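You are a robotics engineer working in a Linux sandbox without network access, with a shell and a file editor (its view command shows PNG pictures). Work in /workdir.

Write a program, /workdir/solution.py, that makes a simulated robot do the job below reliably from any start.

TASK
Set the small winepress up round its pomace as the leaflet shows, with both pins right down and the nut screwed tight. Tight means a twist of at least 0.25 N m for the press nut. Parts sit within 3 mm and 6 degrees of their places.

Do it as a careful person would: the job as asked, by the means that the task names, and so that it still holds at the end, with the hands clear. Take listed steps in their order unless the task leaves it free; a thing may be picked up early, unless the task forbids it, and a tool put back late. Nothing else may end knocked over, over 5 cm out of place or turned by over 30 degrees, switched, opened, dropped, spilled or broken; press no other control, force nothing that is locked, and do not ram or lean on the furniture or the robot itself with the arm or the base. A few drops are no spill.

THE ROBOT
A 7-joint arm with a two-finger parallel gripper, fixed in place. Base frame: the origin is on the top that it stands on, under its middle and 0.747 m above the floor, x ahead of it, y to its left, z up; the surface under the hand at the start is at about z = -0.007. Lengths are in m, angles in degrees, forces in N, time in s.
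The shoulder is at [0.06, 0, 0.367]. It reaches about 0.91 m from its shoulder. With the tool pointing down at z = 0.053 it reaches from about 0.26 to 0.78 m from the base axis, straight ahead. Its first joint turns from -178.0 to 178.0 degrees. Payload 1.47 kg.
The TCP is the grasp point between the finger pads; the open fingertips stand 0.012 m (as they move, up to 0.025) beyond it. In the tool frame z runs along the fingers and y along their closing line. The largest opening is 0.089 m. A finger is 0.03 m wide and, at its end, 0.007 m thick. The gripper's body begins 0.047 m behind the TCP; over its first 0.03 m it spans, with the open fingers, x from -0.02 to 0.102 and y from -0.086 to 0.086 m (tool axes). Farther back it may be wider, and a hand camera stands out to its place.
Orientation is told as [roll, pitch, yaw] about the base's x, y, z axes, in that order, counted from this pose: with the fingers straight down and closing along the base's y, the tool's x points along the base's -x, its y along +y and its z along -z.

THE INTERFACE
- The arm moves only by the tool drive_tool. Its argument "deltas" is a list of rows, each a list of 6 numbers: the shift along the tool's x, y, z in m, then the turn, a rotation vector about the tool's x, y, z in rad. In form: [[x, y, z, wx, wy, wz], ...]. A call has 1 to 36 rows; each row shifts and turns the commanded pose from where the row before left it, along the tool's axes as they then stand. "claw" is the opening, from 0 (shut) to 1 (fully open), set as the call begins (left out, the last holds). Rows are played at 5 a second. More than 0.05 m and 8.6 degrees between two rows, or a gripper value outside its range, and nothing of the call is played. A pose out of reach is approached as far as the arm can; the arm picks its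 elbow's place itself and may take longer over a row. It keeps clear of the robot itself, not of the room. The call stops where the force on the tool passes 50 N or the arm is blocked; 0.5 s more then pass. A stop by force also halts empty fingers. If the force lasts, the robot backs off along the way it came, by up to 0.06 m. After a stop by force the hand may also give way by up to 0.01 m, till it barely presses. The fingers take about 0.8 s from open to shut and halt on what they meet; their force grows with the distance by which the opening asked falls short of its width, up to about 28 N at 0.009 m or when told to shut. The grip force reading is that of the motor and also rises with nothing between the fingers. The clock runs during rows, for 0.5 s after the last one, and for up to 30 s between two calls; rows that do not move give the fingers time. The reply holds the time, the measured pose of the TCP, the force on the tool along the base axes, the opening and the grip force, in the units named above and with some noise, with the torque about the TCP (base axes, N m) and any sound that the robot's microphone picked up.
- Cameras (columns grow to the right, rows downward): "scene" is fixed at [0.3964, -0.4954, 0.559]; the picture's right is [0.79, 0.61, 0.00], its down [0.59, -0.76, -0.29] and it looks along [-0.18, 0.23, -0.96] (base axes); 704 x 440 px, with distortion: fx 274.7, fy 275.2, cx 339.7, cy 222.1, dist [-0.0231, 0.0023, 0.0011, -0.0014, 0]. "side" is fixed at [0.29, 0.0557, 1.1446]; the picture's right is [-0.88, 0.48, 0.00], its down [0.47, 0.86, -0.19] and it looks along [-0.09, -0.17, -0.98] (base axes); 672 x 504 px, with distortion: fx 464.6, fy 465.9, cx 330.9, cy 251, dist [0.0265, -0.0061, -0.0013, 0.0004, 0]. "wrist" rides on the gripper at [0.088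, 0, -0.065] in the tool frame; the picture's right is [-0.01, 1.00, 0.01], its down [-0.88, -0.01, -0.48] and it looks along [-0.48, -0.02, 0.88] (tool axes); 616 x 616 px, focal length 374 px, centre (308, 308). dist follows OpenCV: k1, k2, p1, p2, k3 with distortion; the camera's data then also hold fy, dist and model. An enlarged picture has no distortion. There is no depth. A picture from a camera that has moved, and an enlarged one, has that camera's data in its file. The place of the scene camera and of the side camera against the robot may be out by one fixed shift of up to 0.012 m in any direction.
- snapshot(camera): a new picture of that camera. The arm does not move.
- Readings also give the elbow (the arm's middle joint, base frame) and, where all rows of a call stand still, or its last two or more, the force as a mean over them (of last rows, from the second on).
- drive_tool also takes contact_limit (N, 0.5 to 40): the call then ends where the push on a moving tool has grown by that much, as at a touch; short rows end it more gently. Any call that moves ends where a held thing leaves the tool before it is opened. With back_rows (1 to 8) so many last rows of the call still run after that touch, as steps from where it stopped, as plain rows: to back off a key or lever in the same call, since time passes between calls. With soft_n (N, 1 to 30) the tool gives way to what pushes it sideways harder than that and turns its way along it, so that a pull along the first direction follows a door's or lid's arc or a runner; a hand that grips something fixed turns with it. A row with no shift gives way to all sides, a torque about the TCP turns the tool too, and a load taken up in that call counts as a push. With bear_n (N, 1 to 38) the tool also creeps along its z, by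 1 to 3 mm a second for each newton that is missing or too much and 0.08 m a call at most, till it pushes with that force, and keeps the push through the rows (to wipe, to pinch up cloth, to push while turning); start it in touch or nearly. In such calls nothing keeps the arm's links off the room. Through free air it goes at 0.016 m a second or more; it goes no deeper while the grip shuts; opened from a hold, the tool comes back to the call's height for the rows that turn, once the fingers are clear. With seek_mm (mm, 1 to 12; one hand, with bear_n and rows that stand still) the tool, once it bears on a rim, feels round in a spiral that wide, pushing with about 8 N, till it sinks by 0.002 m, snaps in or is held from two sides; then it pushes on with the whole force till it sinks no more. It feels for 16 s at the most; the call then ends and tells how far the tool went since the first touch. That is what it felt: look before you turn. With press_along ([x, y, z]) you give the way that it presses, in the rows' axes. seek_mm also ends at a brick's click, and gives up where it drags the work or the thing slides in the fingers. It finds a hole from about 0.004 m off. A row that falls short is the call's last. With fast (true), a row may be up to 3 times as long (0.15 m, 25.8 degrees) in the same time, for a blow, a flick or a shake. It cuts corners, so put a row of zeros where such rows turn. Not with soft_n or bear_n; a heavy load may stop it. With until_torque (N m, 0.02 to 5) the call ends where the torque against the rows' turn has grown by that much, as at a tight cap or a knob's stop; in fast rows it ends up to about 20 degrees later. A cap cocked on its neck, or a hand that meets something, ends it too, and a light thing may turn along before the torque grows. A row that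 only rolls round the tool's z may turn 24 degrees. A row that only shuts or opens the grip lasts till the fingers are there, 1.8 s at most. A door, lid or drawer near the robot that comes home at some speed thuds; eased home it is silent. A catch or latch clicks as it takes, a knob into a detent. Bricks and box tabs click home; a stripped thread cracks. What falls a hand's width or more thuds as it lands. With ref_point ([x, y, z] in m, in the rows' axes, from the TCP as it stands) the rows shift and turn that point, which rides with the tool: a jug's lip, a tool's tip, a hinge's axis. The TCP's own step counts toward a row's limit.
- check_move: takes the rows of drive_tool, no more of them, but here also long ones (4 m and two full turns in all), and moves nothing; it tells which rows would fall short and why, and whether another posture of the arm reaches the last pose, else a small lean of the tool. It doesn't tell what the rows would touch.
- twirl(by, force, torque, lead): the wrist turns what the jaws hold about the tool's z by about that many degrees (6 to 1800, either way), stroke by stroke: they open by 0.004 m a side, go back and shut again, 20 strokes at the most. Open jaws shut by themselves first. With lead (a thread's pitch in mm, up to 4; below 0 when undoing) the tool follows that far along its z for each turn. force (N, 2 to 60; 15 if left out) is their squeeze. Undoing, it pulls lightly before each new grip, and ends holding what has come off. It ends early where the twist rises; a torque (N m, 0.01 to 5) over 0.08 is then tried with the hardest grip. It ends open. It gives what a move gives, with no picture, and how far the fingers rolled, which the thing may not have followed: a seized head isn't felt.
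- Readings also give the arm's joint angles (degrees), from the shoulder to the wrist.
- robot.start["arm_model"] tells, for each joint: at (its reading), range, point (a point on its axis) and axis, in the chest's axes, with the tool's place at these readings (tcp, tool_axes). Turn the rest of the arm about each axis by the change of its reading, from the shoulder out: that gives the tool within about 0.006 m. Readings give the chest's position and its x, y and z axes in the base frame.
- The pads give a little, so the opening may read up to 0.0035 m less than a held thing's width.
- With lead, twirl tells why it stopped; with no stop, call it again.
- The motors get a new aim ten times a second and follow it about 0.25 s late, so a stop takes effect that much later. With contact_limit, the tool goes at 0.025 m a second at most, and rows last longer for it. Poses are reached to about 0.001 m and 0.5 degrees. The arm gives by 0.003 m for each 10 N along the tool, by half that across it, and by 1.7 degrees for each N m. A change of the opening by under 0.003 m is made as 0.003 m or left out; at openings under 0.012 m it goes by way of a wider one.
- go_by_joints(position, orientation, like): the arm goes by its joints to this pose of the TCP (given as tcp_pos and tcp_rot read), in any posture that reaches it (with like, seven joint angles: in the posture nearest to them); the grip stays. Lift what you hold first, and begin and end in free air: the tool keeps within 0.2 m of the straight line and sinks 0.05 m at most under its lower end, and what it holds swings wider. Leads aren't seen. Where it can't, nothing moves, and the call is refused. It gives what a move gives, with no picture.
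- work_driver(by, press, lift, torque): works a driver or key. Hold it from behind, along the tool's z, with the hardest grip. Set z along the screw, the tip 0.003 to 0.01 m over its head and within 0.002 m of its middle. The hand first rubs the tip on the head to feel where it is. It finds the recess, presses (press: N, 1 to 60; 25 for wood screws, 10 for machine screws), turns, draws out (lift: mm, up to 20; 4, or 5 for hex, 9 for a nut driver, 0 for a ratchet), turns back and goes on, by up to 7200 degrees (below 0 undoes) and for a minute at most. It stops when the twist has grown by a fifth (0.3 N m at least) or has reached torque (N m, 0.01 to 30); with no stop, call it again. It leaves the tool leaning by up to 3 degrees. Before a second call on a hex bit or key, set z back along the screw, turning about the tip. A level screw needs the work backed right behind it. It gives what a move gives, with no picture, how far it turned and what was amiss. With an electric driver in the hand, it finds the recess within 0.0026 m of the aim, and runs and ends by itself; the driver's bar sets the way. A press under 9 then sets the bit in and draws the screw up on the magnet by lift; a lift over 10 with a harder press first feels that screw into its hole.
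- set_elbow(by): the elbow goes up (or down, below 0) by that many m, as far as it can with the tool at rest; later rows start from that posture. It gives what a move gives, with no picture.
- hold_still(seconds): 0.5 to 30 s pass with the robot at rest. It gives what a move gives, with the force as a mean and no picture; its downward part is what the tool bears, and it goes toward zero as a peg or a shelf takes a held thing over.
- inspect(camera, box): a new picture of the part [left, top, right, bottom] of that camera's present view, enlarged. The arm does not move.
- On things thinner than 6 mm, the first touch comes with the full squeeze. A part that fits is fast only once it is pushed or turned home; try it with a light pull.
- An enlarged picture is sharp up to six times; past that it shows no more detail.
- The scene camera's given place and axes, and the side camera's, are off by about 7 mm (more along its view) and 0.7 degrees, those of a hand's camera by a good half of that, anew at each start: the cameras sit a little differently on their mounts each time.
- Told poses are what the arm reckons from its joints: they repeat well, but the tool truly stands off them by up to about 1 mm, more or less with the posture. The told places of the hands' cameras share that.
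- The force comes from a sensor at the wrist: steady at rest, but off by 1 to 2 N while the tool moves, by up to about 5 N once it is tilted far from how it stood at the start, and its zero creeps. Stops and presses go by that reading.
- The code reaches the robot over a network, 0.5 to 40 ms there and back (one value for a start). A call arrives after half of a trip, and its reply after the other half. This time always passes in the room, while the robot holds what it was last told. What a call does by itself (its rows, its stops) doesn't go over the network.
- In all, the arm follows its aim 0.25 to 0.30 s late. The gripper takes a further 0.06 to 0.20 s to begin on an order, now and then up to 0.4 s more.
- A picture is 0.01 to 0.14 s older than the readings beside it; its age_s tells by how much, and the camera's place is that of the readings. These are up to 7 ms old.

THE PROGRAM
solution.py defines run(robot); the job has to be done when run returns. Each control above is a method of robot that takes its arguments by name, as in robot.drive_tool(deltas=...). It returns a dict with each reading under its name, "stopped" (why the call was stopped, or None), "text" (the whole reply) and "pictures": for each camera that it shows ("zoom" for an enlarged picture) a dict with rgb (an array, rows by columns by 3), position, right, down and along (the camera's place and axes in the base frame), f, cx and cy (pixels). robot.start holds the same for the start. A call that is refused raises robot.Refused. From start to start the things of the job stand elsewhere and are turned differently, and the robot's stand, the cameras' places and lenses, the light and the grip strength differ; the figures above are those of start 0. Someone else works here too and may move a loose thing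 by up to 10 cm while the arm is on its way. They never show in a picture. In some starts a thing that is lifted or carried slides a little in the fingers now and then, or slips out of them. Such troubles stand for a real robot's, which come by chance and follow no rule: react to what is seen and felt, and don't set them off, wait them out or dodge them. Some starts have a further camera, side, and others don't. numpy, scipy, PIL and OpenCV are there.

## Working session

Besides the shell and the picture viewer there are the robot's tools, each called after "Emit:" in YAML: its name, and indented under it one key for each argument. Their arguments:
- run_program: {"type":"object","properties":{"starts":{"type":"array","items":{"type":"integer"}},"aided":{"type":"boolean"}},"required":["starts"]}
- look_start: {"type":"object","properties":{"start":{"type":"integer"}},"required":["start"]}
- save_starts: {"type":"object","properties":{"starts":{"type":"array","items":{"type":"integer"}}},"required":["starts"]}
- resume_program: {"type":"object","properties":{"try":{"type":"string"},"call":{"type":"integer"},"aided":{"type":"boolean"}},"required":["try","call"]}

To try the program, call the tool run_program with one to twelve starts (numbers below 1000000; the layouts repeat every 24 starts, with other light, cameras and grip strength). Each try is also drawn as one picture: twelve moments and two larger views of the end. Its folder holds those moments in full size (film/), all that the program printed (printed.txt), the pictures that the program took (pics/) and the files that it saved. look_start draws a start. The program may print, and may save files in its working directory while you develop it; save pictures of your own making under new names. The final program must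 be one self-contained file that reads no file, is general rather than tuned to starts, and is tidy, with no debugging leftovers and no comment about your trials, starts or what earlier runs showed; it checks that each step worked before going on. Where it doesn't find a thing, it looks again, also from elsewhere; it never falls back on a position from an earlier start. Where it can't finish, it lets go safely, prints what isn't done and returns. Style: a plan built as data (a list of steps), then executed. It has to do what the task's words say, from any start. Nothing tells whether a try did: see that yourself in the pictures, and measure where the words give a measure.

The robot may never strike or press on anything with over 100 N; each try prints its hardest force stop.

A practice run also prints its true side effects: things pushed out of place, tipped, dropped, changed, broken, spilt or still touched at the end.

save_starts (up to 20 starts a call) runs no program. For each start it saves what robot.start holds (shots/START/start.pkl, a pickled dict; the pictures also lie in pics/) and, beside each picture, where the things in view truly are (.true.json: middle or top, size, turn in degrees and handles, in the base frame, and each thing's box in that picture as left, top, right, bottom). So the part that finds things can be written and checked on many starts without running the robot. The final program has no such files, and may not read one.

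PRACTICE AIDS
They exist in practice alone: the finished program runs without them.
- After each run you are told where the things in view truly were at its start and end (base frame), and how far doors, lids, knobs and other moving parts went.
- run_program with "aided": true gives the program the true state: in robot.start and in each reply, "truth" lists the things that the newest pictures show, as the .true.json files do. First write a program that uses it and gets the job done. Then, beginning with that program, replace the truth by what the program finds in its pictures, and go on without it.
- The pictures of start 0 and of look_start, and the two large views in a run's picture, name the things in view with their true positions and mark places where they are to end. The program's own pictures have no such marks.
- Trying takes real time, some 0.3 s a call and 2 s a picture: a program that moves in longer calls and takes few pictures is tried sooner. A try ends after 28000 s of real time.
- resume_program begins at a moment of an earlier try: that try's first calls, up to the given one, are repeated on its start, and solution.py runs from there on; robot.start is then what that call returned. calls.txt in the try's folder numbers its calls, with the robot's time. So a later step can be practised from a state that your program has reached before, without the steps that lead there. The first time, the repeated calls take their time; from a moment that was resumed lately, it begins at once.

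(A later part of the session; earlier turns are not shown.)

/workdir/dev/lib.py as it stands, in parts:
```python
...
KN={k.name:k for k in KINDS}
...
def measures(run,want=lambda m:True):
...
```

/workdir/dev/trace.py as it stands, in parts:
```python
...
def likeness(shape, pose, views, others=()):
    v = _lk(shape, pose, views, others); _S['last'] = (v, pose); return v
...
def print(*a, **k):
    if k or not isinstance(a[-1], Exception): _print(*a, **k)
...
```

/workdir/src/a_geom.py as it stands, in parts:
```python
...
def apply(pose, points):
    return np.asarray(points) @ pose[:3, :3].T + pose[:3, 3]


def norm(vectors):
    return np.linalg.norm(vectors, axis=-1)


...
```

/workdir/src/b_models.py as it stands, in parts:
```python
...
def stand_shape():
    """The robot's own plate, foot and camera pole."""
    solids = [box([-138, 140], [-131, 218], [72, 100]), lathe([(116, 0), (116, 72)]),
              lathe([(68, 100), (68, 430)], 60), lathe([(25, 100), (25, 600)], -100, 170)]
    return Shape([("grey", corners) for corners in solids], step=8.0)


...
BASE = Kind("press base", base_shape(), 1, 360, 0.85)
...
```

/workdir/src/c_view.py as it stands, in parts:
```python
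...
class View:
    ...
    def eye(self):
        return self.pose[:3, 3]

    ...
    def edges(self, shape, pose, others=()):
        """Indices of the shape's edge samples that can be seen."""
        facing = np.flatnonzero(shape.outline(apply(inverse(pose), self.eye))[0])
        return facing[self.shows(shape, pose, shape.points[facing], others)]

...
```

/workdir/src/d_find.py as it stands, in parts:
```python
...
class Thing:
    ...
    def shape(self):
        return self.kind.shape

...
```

```bash
cd /workdir && cat dev/trace.py dev/lib.py dev/sub.py dev/build.sh; cat /tmp/v.py
```

```text
# ======================= development tracing (not part of the final file)
import pickle, time, traceback, os
np.set_printoptions(suppress=True, precision=1, linewidth=200, floatmode='fixed')
_L = open('log.txt', 'w'); _S = dict(job=None, n=0, truth=[], k=0, step=None)
import re
def log(a): print(re.sub(r'(?<=\S) +', ' ', a).replace('[ ', '['), file=_L, flush=True)
def _tw(p):
    t = to_twist(p); return np.r_[t[:3] * 1000, np.degrees(t[3:])]
def _rel(p):
    j = _S['job']; q = inverse(j.base.pose) @ p if j and j.base else p
    return np.r_[q[:3, 3] * 1000, yaw_of(q), np.degrees(q[:2, 2])]
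_KNOWN = ('t:', 'tcp_', 'contact_force', 'ft_torque', 'opening', 'finger_force', 'joint angles', 'elbow', 'joints allow', 'chest', 'mean force', 'truth')
class _Robot:
    def __init__(s, r): s.r = r; s.start = r.start; s.Refused = r.Refused
    def __getattr__(s, name):
        f = getattr(s.r, name)
        def call(**kw):
            _S['n'] += 1
            try: r = f(**kw)
            except s.r.Refused as e: log(f"  #{_S['n']} {name} REFUSED {e}"); raise
            if 'truth' in r and name in ('snapshot', 'inspect'): _S['truth'] = r['truth']
            if name in ('snapshot', 'inspect'): _S['pic'] = _S['n']; return r
            extra = ' | '.join(l for l in r['text'].split('\n') if not l.startswith(_KNOWN))
            extra = extra.replace('the force on the tool changed by as much as was asked', 'touch').split('; the commanded pose')[0] + (' |' + extra.split('; the commanded pose')[1].split('|', 1)[1] if '; the commanded pose' in extra and '|' in extra.split('; the commanded pose')[1] else '')
            if name == 'check_move':
                if 'every row' not in extra: log(f"  #{_S['n']} check: {extra}")
                return r
            p = shift(*r['tcp_pos']); p[:3, :3] = Rotation.from_euler('xyz', r['tcp_rot'], degrees=True).as_matrix(); p = p @ turn('y', 180)
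            j = _S['job']; o = {k: (round(v, 2) if isinstance(v, float) else v) for k, v in kw.items() if k not in ('deltas', 'position', 'orientation', 'like')}
            w = ('H', _rel(p @ j.held.local)) if j and j.held and j.held.holder is j.arm else ('T', _rel(p @ DOWN))
            log(f"  #{_S['n']} {r['t']:.1f} {name[:2]}{len(kw.get('deltas', []))} {o or ''} {w[0]}{w[1]} F{r['contact_force']} Mz{r['ft_torque'][2]} o{r['opening']*1000:.1f} g{r['finger_force']:.0f} {[round(a) for a in r['joint angles']] if len(kw.get('deltas', 'x' * 9)) > 8 and 'contact_limit' not in kw else ''} {extra[:260]}".replace(', ', ',').replace('  ', ' ').replace('  ', ' ').replace("'", '').replace('contact_limit: ', 'cl'))
            return r
        return call
def _overlay(view, shape, pose, others, tag):
    im = np.ascontiguousarray(view.rgb[:, :, ::-1]); k = 1232 / im.shape[1]
    im = cv2.resize(im, None, fx=k, fy=k, interpolation=cv2.INTER_CUBIC)
    for u in (view.project(apply(pose, shape.points[view.edges(shape, pose, others)])) + .5) * k - .5:
        cv2.circle(im, (int(u[0] * 16), int(u[1] * 16)), 20, (0, 255, 0), -1, cv2.LINE_AA, 4)
    cv2.imwrite(f"m{_S['pic']:03d}_{tag}.jpg", im)
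_init = Job.__init__
def _ji(s, robot): _init(s, robot); _S['job'] = s
Job.__init__ = _ji
_lk = likeness
def likeness(shape, pose, views, others=()):
    v = _lk(shape, pose, views, others); _S['last'] = (v, pose); return v
def _truth(thing):
    c = apply(thing.pose, thing.shape.middle)
    T = [t for t in _S['truth'] if t['name'].endswith(thing.kind.name)]
    if not T: return ''
    t = min(T, key=lambda t: norm(c - t['centre']))
    return f"err{(c - t['centre']) * 1000} yaw{(yaw_of(thing.pose) - t['yaw'] + 90) % 180 - 90:.1f} tilt {tilt_of(thing.pose):.1f}/{t['tilt']}"
_me = Scene.measure
def _dump(s, thing, views, **k):
    j = _S['job']
    pickle.dump(dict(kind=thing.kind.name, held=thing.holder is j.arm, anchor=j.grip.anchor if j.grip else None, mount=j.arm.mount, truth=_S['truth'], table=s.table,
        views=[(getattr(w, 'number', 0), w.tool, w.opening) for w in views], others=[(t.kind.name, t.pose) for t in s.things if t is not thing], **k), _M); _M.flush()
def _measure(s, thing, views, *a, **k):
    j = _S['job']; before = thing.pose; ok = _me(s, thing, views, *a, **k); pose = thing.pose; v = _lk(thing.shape, pose, views, s.besides(thing))
    fr = j.arm.pose @ j.grip.anchor if thing.holder is j.arm else before
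    d = _tw(inverse(fr) @ pose @ inverse(before) @ fr); odd = not ok or v < .68 or norm(d[:3]) > 1.5 or norm(d[3:]) > 2
    log(f"  {'PIC' if odd else 'pic'}{_S['pic']}x{len(views)} {thing.kind.name}{' (held)' if thing.holder is j.arm else ''} {'' if ok else 'FAIL '}{v:.2f} d={d} at{_rel(pose)} {_truth(thing)}")
    if odd or len(views) == 1 and thing is not j.base: _overlay(views[-1], thing.shape, pose, s.besides(thing), thing.kind.name.replace(' ', ''))
    _dump(s, thing, views, before=before, after=pose, ok=ok, like=v, args=(a, k))
    return ok
_M = open('measures.pkl', 'wb')
Scene.measure = _measure
_fi = Scene.find
def _find(s, thing, search, close):
    before = thing.pose; t0 = time.process_time(); _fi(s, thing, search, close); ok = thing in s.things
    v = _lk(thing.shape, thing.pose, search.views, s.besides(thing))
    log(f"  {'FIND' if close or not ok else 'find'}{_S['pic']} {thing.kind.name} close={close} ok={ok} {v:.2f} at{_rel(thing.pose)} {_truth(thing)} cpu {time.process_time() - t0:.0f}")
    if close: _overlay(search.views[-1], thing.shape, thing.pose, s.besides(thing), 'find' + thing.kind.name.replace(' ', ''))
    if close: _dump(s, thing, search.views, before=before, after=thing.pose, ok=ok, like=v, find=True)
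Scene.find = _find
_vi = View.__init__
def _view(s, *a): _vi(s, *a); s.number = _S.get('pic', 0); _S['view'] = s
View.__init__ = _view
def _wrap(cls, name, show=lambda r: ''):
    f = getattr(cls, name)
    def g(s, *a, **k):
        t0 = time.process_time()
        if cls is Job: log(f"{name} {[getattr(x, 'name', None) or getattr(getattr(x, 'kind', None), 'name', '') for x in a]} (next call {_S['n'] + 1})")
        if name == 'advance': _save(s)
        try: r = f(s, *a, **k)
        except Trouble as e: log(f"!! {name}: {e}"); raise
        if cls is not Job: log(f"  {name} {show(r)} cpu {time.process_time() - t0:.1f}")
        return r
    setattr(cls, name, g)
def _save(s):
    T = s.scene.things
    pickle.dump(dict(table=s.scene.table, unknown=s.scene.unknown.data.astype(np.float16), mount=s.arm.mount, aim=s.arm.aim,
        things=[(t.kind.name, t.local, T.index(t.holder) if t.holder in T else None) for t in T]), open(f"state{_S['n']}.pkl", 'wb'))
for _n in ('advance', 'park', 'grasp', 'let_go', 'survey', 'seek', 'aside', 'recover'):
    if hasattr(Job, _n): _wrap(Job, _n)
_pol = lambda p: (_S['job'].kinematics.to_polar(p) * [1, 1000, 1000, 1, 1, 1]).round().astype(int)
for _n in ('choose', 'slide'): _wrap(Planner, _n, lambda m: 'None' if m is None else f"cost {m.cost:.1f} g{(m.thing.kind.grips + [m.grip]).index(m.grip)} w{m.grip.width} pick{_pol(m.thing.pose @ m.take @ m.grip.tool)} put{_pol(m.way[-1] @ m.put @ m.grip.tool)}")
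_wrap(Planner, 'outlook', lambda p: str(_pol(p)))
_wrap(Planner, 'route', lambda r: str([(len(p), int(t), *_pol(p[-1])[:3].tolist()) for p, t in r]))
_mf = Job.inspect
def _inspect(s, *things):
    _mf(s, *things)
    for t in things:
        m = min((s.misfit(t, seat) for step in PLAN if step.kind is t.kind for seat in step.seats), key=sum)
        log(f"VERIFY {t.kind.name} {m[0]:.1f}/{m[1]:.1f}{'' if t.seat is not None else ' NO'} n{sum(t.seat is not None for t in s.scene.things)}@{_S['n']}")
Job.inspect = _inspect
_tk = Scene.track
def _track(s, thing, view, pinch):
    before = thing.pose; t0 = time.process_time(); ok = _tk(s, thing, view, pinch); d = _tw(inverse(pinch) @ thing.pose @ inverse(before) @ pinch)
    if not ok or norm(d[:3]) > 2.5 or norm(d[3:]) > 3: log(f"SLID{_S['pic']} {thing.kind.name} {'' if ok else 'FAIL'} {norm(d[:3]):.0f}mm {norm(d[3:]):.0f}deg {_lk(thing.shape, thing.pose, [view], s.besides(thing)):.2f} e{_truth(thing)[3:].split(' yaw')[0]}")
    return ok
Scene.track = _track
_pp = pinpoint
def pinpoint(pose, view, pinch):
    p = _pp(pose, view, pinch); s = [round(support(pin_end(n), p, [view]), 2) for n in (14, 40)]; d = (inverse(pose) @ p)[:3, 3] * 1000
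    log(f"  {'TIP' if p is pose or norm(d) > 1.5 else 'tip'}{_S['pic']} {s[0]}/{s[1]} d={d} at{_rel(p)}"); _overlay(view, pin_end(14), p, (), 'tip'); return p
_lo = Job.lower
def _lower(s, seat, gap, slope=(0, 0)):
    if s.held.kind is PIN: log(f"  lead {np.array(slope) * 96.5}")
    return _lo(s, seat, gap, slope)
Job.lower = _lower
_run = run
_print = print
def print(*a, **k):
    if k or not isinstance(a[-1], Exception): _print(*a, **k)
def run(robot):
    try: _run(_Robot(robot))
    except Exception as e:
        log(traceback.format_exc()); print('ERR', repr(e))
    log(f'cpu {time.process_time():.0f} {_judge()}')
def _judge():
    T = _S['truth']; b = [t for t in T if t['name'] == 'press base']
    if not b: return ''
    B = shift(*b[0]['centre']) @ turn('z', b[0]['yaw']) @ shift(0, -.0125, 0); o = []
    W = {'cage half': (0, 32, -9), 'locking pin': (85, 0, -2), 'half-moon board': (0, 29.5, 33), 'press block': (28, 0, 44), 'pressure plate': (0, 0, 75), 'press nut': (0, 0, 104)}
    for n, w in W.items():
        for t in T:
            if t['name'] == n:
                p = apply(inverse(B), t['centre']) * 1000; p[:2] = abs(p[:2]); a = max(t['tilt'], abs((t['yaw'] - b[0]['yaw'] + 90) % 180 - 90) * (w[2] in (-9, 33, 44)))
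                o.append(f"{norm(p - w):.1f}" + (f"/{a:.0f}deg" if a > 2 else ''))
    return 'END ' + ' '.join(o)
import sys,glob,pickle,time,os
for _f in sorted(glob.glob('/workdir/src/*.py')): exec(compile(open(_f).read(),_f,'exec'))
np.set_printoptions(suppress=True,precision=2,linewidth=170)
def load(i):
    return pickle.load(open(glob.glob(f'/workdir/runs/01[012]_start{i}/survey.pkl')[0],'rb'))
OFF={'press base':(12.5,0),'cage half':(32,180),'half-moon board':(29.5,180)}
def tpose(t):
    dy,fl=OFF.get(t['name'],(0,0))
    return shift(*t['centre'][:2],t['foot_top_z'][0])@turn('z',t['yaw']+fl)@shift(0,-dy*MM)
def draw(v,shape,pose,others=(),col=(0,255,0),im=None,k=1):
    im=cv2.resize(v.rgb[:,:,::-1],None,fx=k,fy=k,interpolation=cv2.INTER_CUBIC) if im is None else im
    for u in (v.project(apply(pose,shape.points[v.edges(shape,pose,others)]))+.5)*k-.5: cv2.circle(im,(int(u[0]*16),int(u[1]*16)),10,col,-1,cv2.LINE_AA,4)
    return im
def tile(ims,cols,out='/workdir/dev/a.png',w=None):
    if w: ims=[cv2.resize(m,(w,int(w*ims[0].shape[0]/ims[0].shape[1])),interpolation=cv2.INTER_AREA) for m in ims]
    ims=list(ims)+[np.zeros_like(ims[0])]*(-len(ims)%cols)
    cv2.imwrite(out,np.vstack([np.hstack(ims[i:i+cols]) for i in range(0,len(ims),cols)]))
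def truths(T):
    R={}
    for t in T:
        p=tpose(t)
        if not any(apart(p,q)[0]<.01 for q in R.get(t['name'],[])): R.setdefault(t['name'],[]).append(p)
    a,b=R['locking pin']; R['pin block']=[shift(*((a[:2,3]+b[:2,3])/2),R['press base'][0][2,3])@turn('z',bearing(a[:,3]-b[:,3]))]
    return R
def calibrated(i):
    D,T=load(i); R=truths(T); f=f'/tmp/cal{i}.pkl'
    V=[View(p,np.eye(4),tool,o) for tag,p,tool,o in D if tag!='start']
    if not os.path.exists(f):
        B=base_shape(); pickle.dump(calibrate(B,fit(B,R['press base'][0],V[-4:],(8,8,8,.01,.01,4),reaches=(14,10,6)),V),open(f,'wb'))
    p,m=pickle.load(open(f,'rb'))
    for v in V: v.pose=v.told@m
    return V,p,R
import json
KN={k.name:k for k in KINDS}
def run_pics(run):
    R=[int(l.split()[0][1:]) for l in open(f'/workdir/runs/{run}/log.txt') if 'REFUSED' in l]
    def n(k):
        for r in R: k+=r<=k
        return k
    N=[n(int(l.split()[0])) for l in open(f'/workdir/runs/{run}/calls.txt') if l.split()[-1] in('snapshot','inspect')]
    F=sorted([f for f in glob.glob(f'/workdir/runs/{run}/pics/*.png') if not os.path.basename(f).startswith('000')],key=lambda f:int(os.path.basename(f).split('_')[0]))
    return dict(zip(N,F))
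def picture(f):
    p=json.load(open(f[:-3]+'json')); p['rgb']=cv2.imread(f)[:,:,::-1]; return p
def measures(run,want=lambda m:True):
    P=run_pics(run); f=open(f'/workdir/runs/{run}/measures.pkl','rb')
    while True:
        try: m=pickle.load(f)
        except EOFError: return
        m['n']=m['views'][-1][0]
        if not want(m) or any(n not in P for n,_,_ in m['views']): continue
        m['V']=[View(picture(P[n]),m['mount'],t,o) for n,t,o in m['views']]; m['O']=[(KN[k].shape,p) for k,p in m['others']]; m['K']=KN[m['kind']]
        yield m
def tw(p):
    t=to_twist(p); return np.r_[t[:3]*1000,np.degrees(t[3:])]
def scene_of(m):
    s=Scene(); s.table=m['table']; s.things=[Thing(KN[k],p) for k,p in m['others']]; t=Thing(m['K'],m['before']); s.lost=[t]; return s,t
def terr(m,p):
    T=[t for t in m['truth'] if t['name'].endswith(m['kind'])]; c=apply(p,m['K'].shape.middle)
    return min([c-t['centre'] for t in T],key=norm,default=np.full(3,np.nan))*1000
def state(run,n=None):
    F=sorted(glob.glob(f'/workdir/runs/{run}/state*.pkl'),key=lambda f:int(f.split('state')[1][:-4])); f=F[0] if n is None else [f for f in F if int(f.split('state')[1][:-4])<=n][-1]
    S=pickle.load(open(f,'rb')); s=Scene(); s.table=S['table']; s.unknown=cKDTree(S['unknown'].astype(float)); s.things=[Thing(KN[k],p) for k,p,h in S['things']]; s.lost=[]
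    for t,(k,p,h) in zip(s.things,S['things']): t.holder=None if h is None else s.things[h]
    return s,S
def kin(): return Kinematics(pickle.load(open('/workdir/shots/0/start.pkl','rb')))
def sub(p, *pairs):
    p='/workdir/'+p; s=open(p).read()
    for a,b in zip(pairs[::2],pairs[1::2]):
        if '…' in a:
            x,y=a.split('…'); assert s.count(x)==1,(p,x,s.count(x)); i=s.index(x); j=s.index(y,i+len(x)) if y else len(s); s=s[:i]+b+s[j:]
        else:
            assert s.count(a)==1,(p,a,s.count(a)); s=s.replace(a,b)
    open(p,'w').write(s)
#!/bin/bash
# build.sh [extra dev files...]
cd /workdir; cat src/*.py "$@" > solution.py; python3 -m py_compile solution.py && rm -rf __pycache__
exec(open('/workdir/dev/lib.py').read())
ims=[]
def test(run,ns=None,show=False):
    for m in measures(run,lambda m:m['kind']=='pin' and not m['held'] and not m.get('find') and len(m['views'])==2 and m['before'][2,3]>.03 and (ns is None or m['n'] in ns)):
        B=[p for k,p in m['others'] if k=='press base'][0]; seat=min((B@s for s in SEATS[PIN]),key=lambda s:apart(s,m['before'])[0]); lug=seat@shift(z=.089)
        H=[np.eye(4)]+[turn('z',a)@turn('y',-11.5) for a in range(-100,101,25)]
        L=[]
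        for h in H:
            p=fit(PIN.shape,lug@h@shift(z=-.089),m['V'],(1,1,.5,1,1,.1),m['O'],(5,3,2,1.5),lug); L.append((likeness(PIN.shape,p,m['V'],m['O']),p))
        b=max(L[1:],key=lambda l:l[0]); tt=min([t for t in m['truth'] if t['name']=='locking pin'],key=lambda t:norm(t['centre']-lug[:3,3]))['tilt']
        print(f"{m['n']} t{tt} {L[0][0]:.2f}/{b[0]:.2f}",end=' | ')
        if show:
            for v in m['V']:
                ims.append(cv2.getRectSubPix(draw(v,PIN.shape,L[0][1],m['O'],k=2),(200,200),tuple(2*v.project(apply(seat,[0,0,.07])))))
    print()
if __name__=='__main__':
    test('027_start81',range(0,370),True); tile(ims[:18],6)
    for r in('027_start80','027_start79','026_start62'): test(r,range(0,300))
```

```bash
cd /workdir && sed -n 1,75p src/f_plan.py && grep -n "    def " src/f_plan.py && awk '/def stops/,/def lanes/' src/f_plan.py | head -40 && awk '/def route/,0' src/f_plan.py | head -45
```

```text
# ---------------------------------------------------------------- choosing grips and routes

HOVER = 0.06  # how far the open hand stands back from a thing, before and after holding it
HANDLING = 15.0  # the cost of taking a thing up and setting it down once


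def cheapest(options, rough, extra):
    """The option for which the rough and the extra cost add up to least, and that sum."""
    best, least = None, np.inf
    for option in sorted(options, key=rough):
        if rough(option) >= least:
            break
        cost = rough(option) + extra(option)
        if cost < least:
            best, least = option, cost
    return best, least


def shortest(graph, source, targets):
    """The nodes on the cheapest path to one of the targets, and its cost."""
    totals, before = dijkstra(graph, directed=False, indices=source, return_predecessors=True)
    path = [min(targets, key=totals.item)]
    while before[path[0]] >= 0:
        path.insert(0, before[path[0]])
    return path, totals[path[-1]]


def crowding(tree, points, margin):
    """A cost for each row of points that grows as they come within the margin of the tree's points."""
    nearness = (1 - np.minimum(tree.query(points, distance_upper_bound=margin)[0] / margin, 1)) ** 2
    return 10 * nearness.max(-1) + 40 * nearness.mean(-1)


def tightness(tool, opening, cloud):
    """A cost for how near the hand comes to the points; endless where it would touch them."""
    local = apply(inverse(tool), cloud)
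    local = local[((local > [-0.085, -0.115, -0.275]) & (local < [0.14, 0.115, 0.035])).all(1)]
    hulls, cost = hand_hulls(opening), 0.0
    for part, least, ample in ((hulls[:2] + hulls[5:7], 1.0, 4.0), (hulls[2:5] + hulls[7:], 3.5, 18.0)):
        gap = hull_distance(part, local).min(initial=1.0) / MM
        cost += np.inf if gap < least else 3 * (max(ample - gap, 0) / (ample - least)) ** 2
    return cost


class Hazard:
    """A grid of costs that grow steeply toward the known things and the unknown space."""
    CELL, MARGIN = 0.01, 0.04

    def __init__(self, scene, held):
        self.corner = np.r_[REACH_LOW, scene.table]
        self.size = np.r_[(REACH_HIGH - REACH_LOW) / self.CELL, 66].astype(int)
        self.costs = 0
        for points, weight in ((scene.cloud(held), 2.0), (scene.unknown.data, 1.5)):
            free = np.ones(self.size, bool)
            free[self.cells(points)] = False
            gaps = np.clip(distance_transform_edt(free, self.CELL), 0.005, self.MARGIN)
            self.costs = self.costs + weight * ((self.MARGIN / gaps) ** 3 - 1)
        self.built_on = self.costs[..., :25].max(2) > 10

    def cells(self, points):
        cells = ((points - self.corner) / self.CELL + 0.5).astype(np.int32)
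        return tuple(np.clip(cells[..., axis], 0, self.size[axis] - 1) for axis in range(3))

    def of(self, bodies):
        """A cost for each row of points, which also keeps them off the table."""
        costs = self.costs[self.cells(bodies)]
        return costs.max(-1) + 4 * costs.mean(-1) + 1e4 * np.maximum(self.corner[2] + 0.015 - bodies[..., 2].min(-1), 0)

    def of_fall(self, loads):
        """A cost for how far each load would fall, and for what it would fall on."""
        heights = np.maximum(loads[..., 2].min(-1) - self.corner[2], 0)
        return (4 * (1 - np.exp(-heights / 0.08)) + 8 * heights) * (1 + self.built_on[self.cells(loads)[:2]].mean(-1))

51:    def __init__(self, scene, held):
62:    def cells(self, points):
66:    def of(self, bodies):
71:    def of_fall(self, loads):
96:    def __init__(self, kinematics, scene):
100:    def strain(self, tools, known):
117:    def effort(self, grip, way, cloud, known):
131:    def choose(self, thing, grips, goals, stops=(), last_grips=None):
162:    def slide(self, thing, grips, goals):
170:        def taking(grip, spin):
173:        def rough(option):
177:        def extra(option):
188:    def lanes(self, thing):
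202:    def stops(self, thing, tilts, count=2):
221:    def outlook(self, point, start, views, *left_out):
238:    def route(self, start, goal, opening, held=None):
244:        def room(tools):
258:    def detour(self, a, b, body, loaded, known, hazard):
260:        def marks(column, others):
    def stops(self, thing, tilts, count=2):
        """Ways to set a thing down on free parts of the table, at these tilts; a pin stands only in its block."""
        scene, ways = self.scene, []
        if thing.kind is PIN:
            tilts = PIN.rests[1:]
            ways = [[shift(z=height) @ hole for height in (0.06, 0.038, 0.0)] for hole in scene.pin_holes()]
        spots = np.array([self.kinematics.from_polar([angle, distance, scene.table, 0, 0, 0])[:3, 3]
                          for angle in range(-100, 91, 5) for distance in np.arange(0.3, 0.66, 0.025)])
        taken = cKDTree(np.vstack([scene.cloud(thing), scene.unknown.data])[:, :2])
        room = taken.query(spots[:, :2])[0] - thing.shape.radius
        costs = np.where(room > 0.01, norm(spots - thing.middle) - 6 * np.minimum(room, 0.07), np.inf)
        for _ in range(count):
            spot = spots[costs.argmin()]
            if costs.min() < np.inf:
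                ways += [descent(shift(*spot) @ turn("z", yaw) @ thing.shape.laid(tilt))
                         for tilt in tilts for yaw in range(0, 360, 45)]
            costs[norm(spots - spot) < 0.15] = np.inf
        return ways

    def outlook(self, point, start, views, *left_out):
        """A tool pose from which the camera sees a point, from another side than in these pictures."""
        known, polar = cKDTree(self.scene.cloud(*left_out)), self.kinematics.to_polar(shift(*point) @ DOWN)
        sights = [shift(*-(CAMERA + distance * np.array([-0.34, 0, 0.94]))) for distance in (0.3, 0.36, 0.46)]
        tools = np.array([self.kinematics.from_polar([*polar[:3], *angles]) @ sight for sight in sights
                          for angles in itertools.product(range(-120, 121, 60), range(-50, 11, 15), (-15, 0, 15))])
        rays = np.array([apply(tool, CAMERA) for tool in tools]) - point
        hands = np.array([apply(tool, hand_cloud(int(WIDEST))) for tool in tools])
        costs = self.strain(tools, known) + 8 * (1 - unit(rays)[:, 2]) + 6 * norm(rays)
        costs += [apart(start, tool)[1] / 90 + 9 * (tool[2, 3] < 0.22) for tool in tools]
        lines = point + np.linspace(0.2, 1, 12)[:, None] * rays[:, None]
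        for tree in (known, self.scene.unknown):
            costs += 3 * crowding(tree, hands, 0.06) + crowding(tree, lines, 0.03) / 4
        for view in views:
            costs += 6 * np.maximum(1 - norm(unit(rays) - unit(view.eye - point)) / 0.45, 0)
        return tools[costs.argmin()]

    def route(self, start, goal, opening, held=None):
        """Legs that keep the hand clear of things and its load low: each has its tool poses and whether it is tight."""
        kinematics, known = self.kinematics, cKDTree(self.scene.cloud(held))
        load = apply(held.local, held.shape.coarse) if held else np.empty((0, 3))
    def route(self, start, goal, opening, held=None):
        """Legs that keep the hand clear of things and its load low: each has its tool poses and whether it is tight."""
        kinematics, known = self.kinematics, cKDTree(self.scene.cloud(held))
        load = apply(held.local, held.shape.coarse) if held else np.empty((0, 3))
        body, ends = np.vstack([load, hand_cloud(opening)]), [kinematics.to_polar(start), kinematics.to_polar(goal)]

        def room(tools):
            points = np.array([apply(tool, body) for tool in tools])
            gaps = [tree.query(points, distance_upper_bound=0.05)[0] for tree in (known, self.scene.unknown)]
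            return np.min([*gaps, 2 * (points[..., 2] - self.scene.table)], axis=(0, 2))

        tools = kinematics.sweep(ends)
        if held or room([start, *tools]).min() < 0.04 or self.strain(tools, known).max() > 3:
            stations = self.detour(*ends, body, len(load), known, Hazard(self.scene, held))
            tools = kinematics.sweep(stations, 0.025 if held else 0.035)
        tight = room([start, *tools]) < 0.014
        swing = np.cumsum(abs(np.diff(kinematics.solve([start, *tools])[0][:, 0])) + 1)
        legs = itertools.groupby(zip(tools, tight[:-1] | tight[1:], swing // 33), lambda row: row[1:])
        return [([row[0] for row in rows], tight) for (tight, _), rows in legs]

    def detour(self, a, b, body, loaded, known, hazard):
        """The cheapest polar stations from a to b, on a grid of progress, distance and height."""
        def marks(column, others):
            others = others[np.minimum(abs(others - a[column]), abs(others - b[column])) > 0.012]
            return np.unique(np.r_[a[column], b[column], others])

        shares = np.linspace(0, 1, len(self.kinematics.sweep([a, np.r_[b[0], a[1:3], b[3:]]], 0.03)) + 1)
        distances = marks(1, np.arange(0.22, max(a[1], b[1], 0.66), 0.03))
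        heights = marks(2, np.arange(min(a[2], b[2]), max(a[2], b[2], 0.46), 0.03))
        stations = np.tile((a + np.outer(shares, b - a))[:, None, None], (1, len(distances), len(heights), 1))
        stations[..., 1], stations[..., 2] = distances[:, None], heights
        tools, costs = np.zeros((*stations.shape[:3], 4, 4)), np.ones(stations.shape[:3])
        for layer, poses, cost in zip(stations, tools, costs):
            poses[:] = self.kinematics.from_polar(layer[0, 0] * [1, 0, 0, 1, 1, 1])
            poses[..., :3, 3] += layer[..., 1:3] @ turn("z", layer[0, 0, 0])[:3, ::2].T
            points = body @ poses[0, 0, :3, :3].T + poses[..., None, :3, 3]
            cost += hazard.of(points) + (hazard.of_fall(points[..., :loaded, :]) if loaded else 0)
        first, second = cKDTree(np.argwhere(costs)).query_pairs(1.8, output_type="ndarray").T
        places = (tools * [0.07, 0.07, 0.07, 1]).reshape(-1, 16)
        lengths = norm(places[first] - places[second])
        ends = [0, len(shares) - 1], distances.searchsorted([a[1], b[1]]), heights.searchsorted([a[2], b[2]])
        source, target = np.ravel_multi_index(ends, costs.shape)
        checked = np.zeros(costs.shape, bool)
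        while True:
            weights = lengths * (costs.flat[first] + costs.flat[second]) + 1e-9
```

```bash
cd /workdir && for f in runs/0{18,19,20,21,22,23,24,25,26,27}_start*/log.txt; do n=$(grep -c "press base FAIL" $f); if [ $n -gt 0 ]; then echo "$f $n: $(grep "press base FAIL" $f | awk '{print $1,$5}' | tr '\n' ' ' | cut -c1-100) first grasp $(grep -m1 '^grasp' $f | sed 's/.*call//')"; fi; done 2>/dev/null; grep -n "def descent" -A5 src/f_plan.py
```

```text
runs/022_start29/log.txt 1: PIC34x2 0.50  first grasp  78)
runs/023_start46/log.txt 1: PIC324x1 0.38  first grasp  41)
runs/024_start47/log.txt 1: PIC272x1 0.17  first grasp  42)
runs/027_start75/log.txt 1: PIC80x2 0.05  first grasp  46)
77:def descent(pose):
78-    return [shift(z=height) @ pose for height in (0.05, 0.02, 0.0)]
79-
80-
81-@dataclass(eq=False)
82-class Move:
```

```bash
cd /workdir && cat > /tmp/b.py <<'E'
exec(open('/workdir/dev/lib.py').read())
R=[]
for d in sorted(glob.glob('/workdir/runs/02[67]_start*')):
    run=os.path.basename(d)
    for m in measures(run,lambda m:len(m['views'])==1 and m['kind'] in('cage half','pin','board') and not m.get('find')):
        B=[p for k,p in m['others'] if k=='press base']
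        if not B: continue
        B=B[0]; far=norm((apply(m['after'],m['K'].shape.middle)-B[:3,3])[:2])
        if far<.13: continue
        O=[(stand_shape(),np.eye(4))][:0]+[(KN[k].shape,p) for k,p in m['others'] if k!='press base']+[(m['K'].shape,m['after'])]
        n=len(m['V'][0].edges(BASE.shape,B,O))
        R.append((run,m['n'],m['kind'],n,likeness(BASE.shape,B,m['V'],O) if n>60 else np.nan,m['ok']))
print(len(R),[(t,sum(r[3]>t for r in R),sum(r[3]>t for r in R if r[2]=='cage half')) for t in(0,60,120,200)],sum(r[2]=='cage half' for r in R))
for r in sorted([r for r in R if r[3]>60],key=lambda r:r[4])[:14]: print(r[0],r[1],r[2],r[3],round(r[4],2),r[5])
E
OMP_NUM_THREADS=1 python3 /tmp/b.py
```

```text
274 [(0, 96, 41), (60, 67, 30), (120, 46, 21), (200, 29, 14)] 98
027_start75 52 cage half 305 0.02 True
027_start75 47 cage half 361 0.03 True
027_start75 69 cage half 306 0.06 False
027_start71 122 cage half 213 0.17 True
026_start64 45 cage half 202 0.21 True
027_start75 175 cage half 202 0.21 True
027_start71 117 cage half 204 0.24 True
027_start77 45 cage half 115 0.37 True
026_start68 78 cage half 144 0.44 True
027_start72 274 board 71 0.45 True
027_start71 296 board 226 0.47 True
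026_start66 322 board 193 0.5 True
026_start71 554 board 181 0.52 True
027_start77 192 board 88 0.53 True
```

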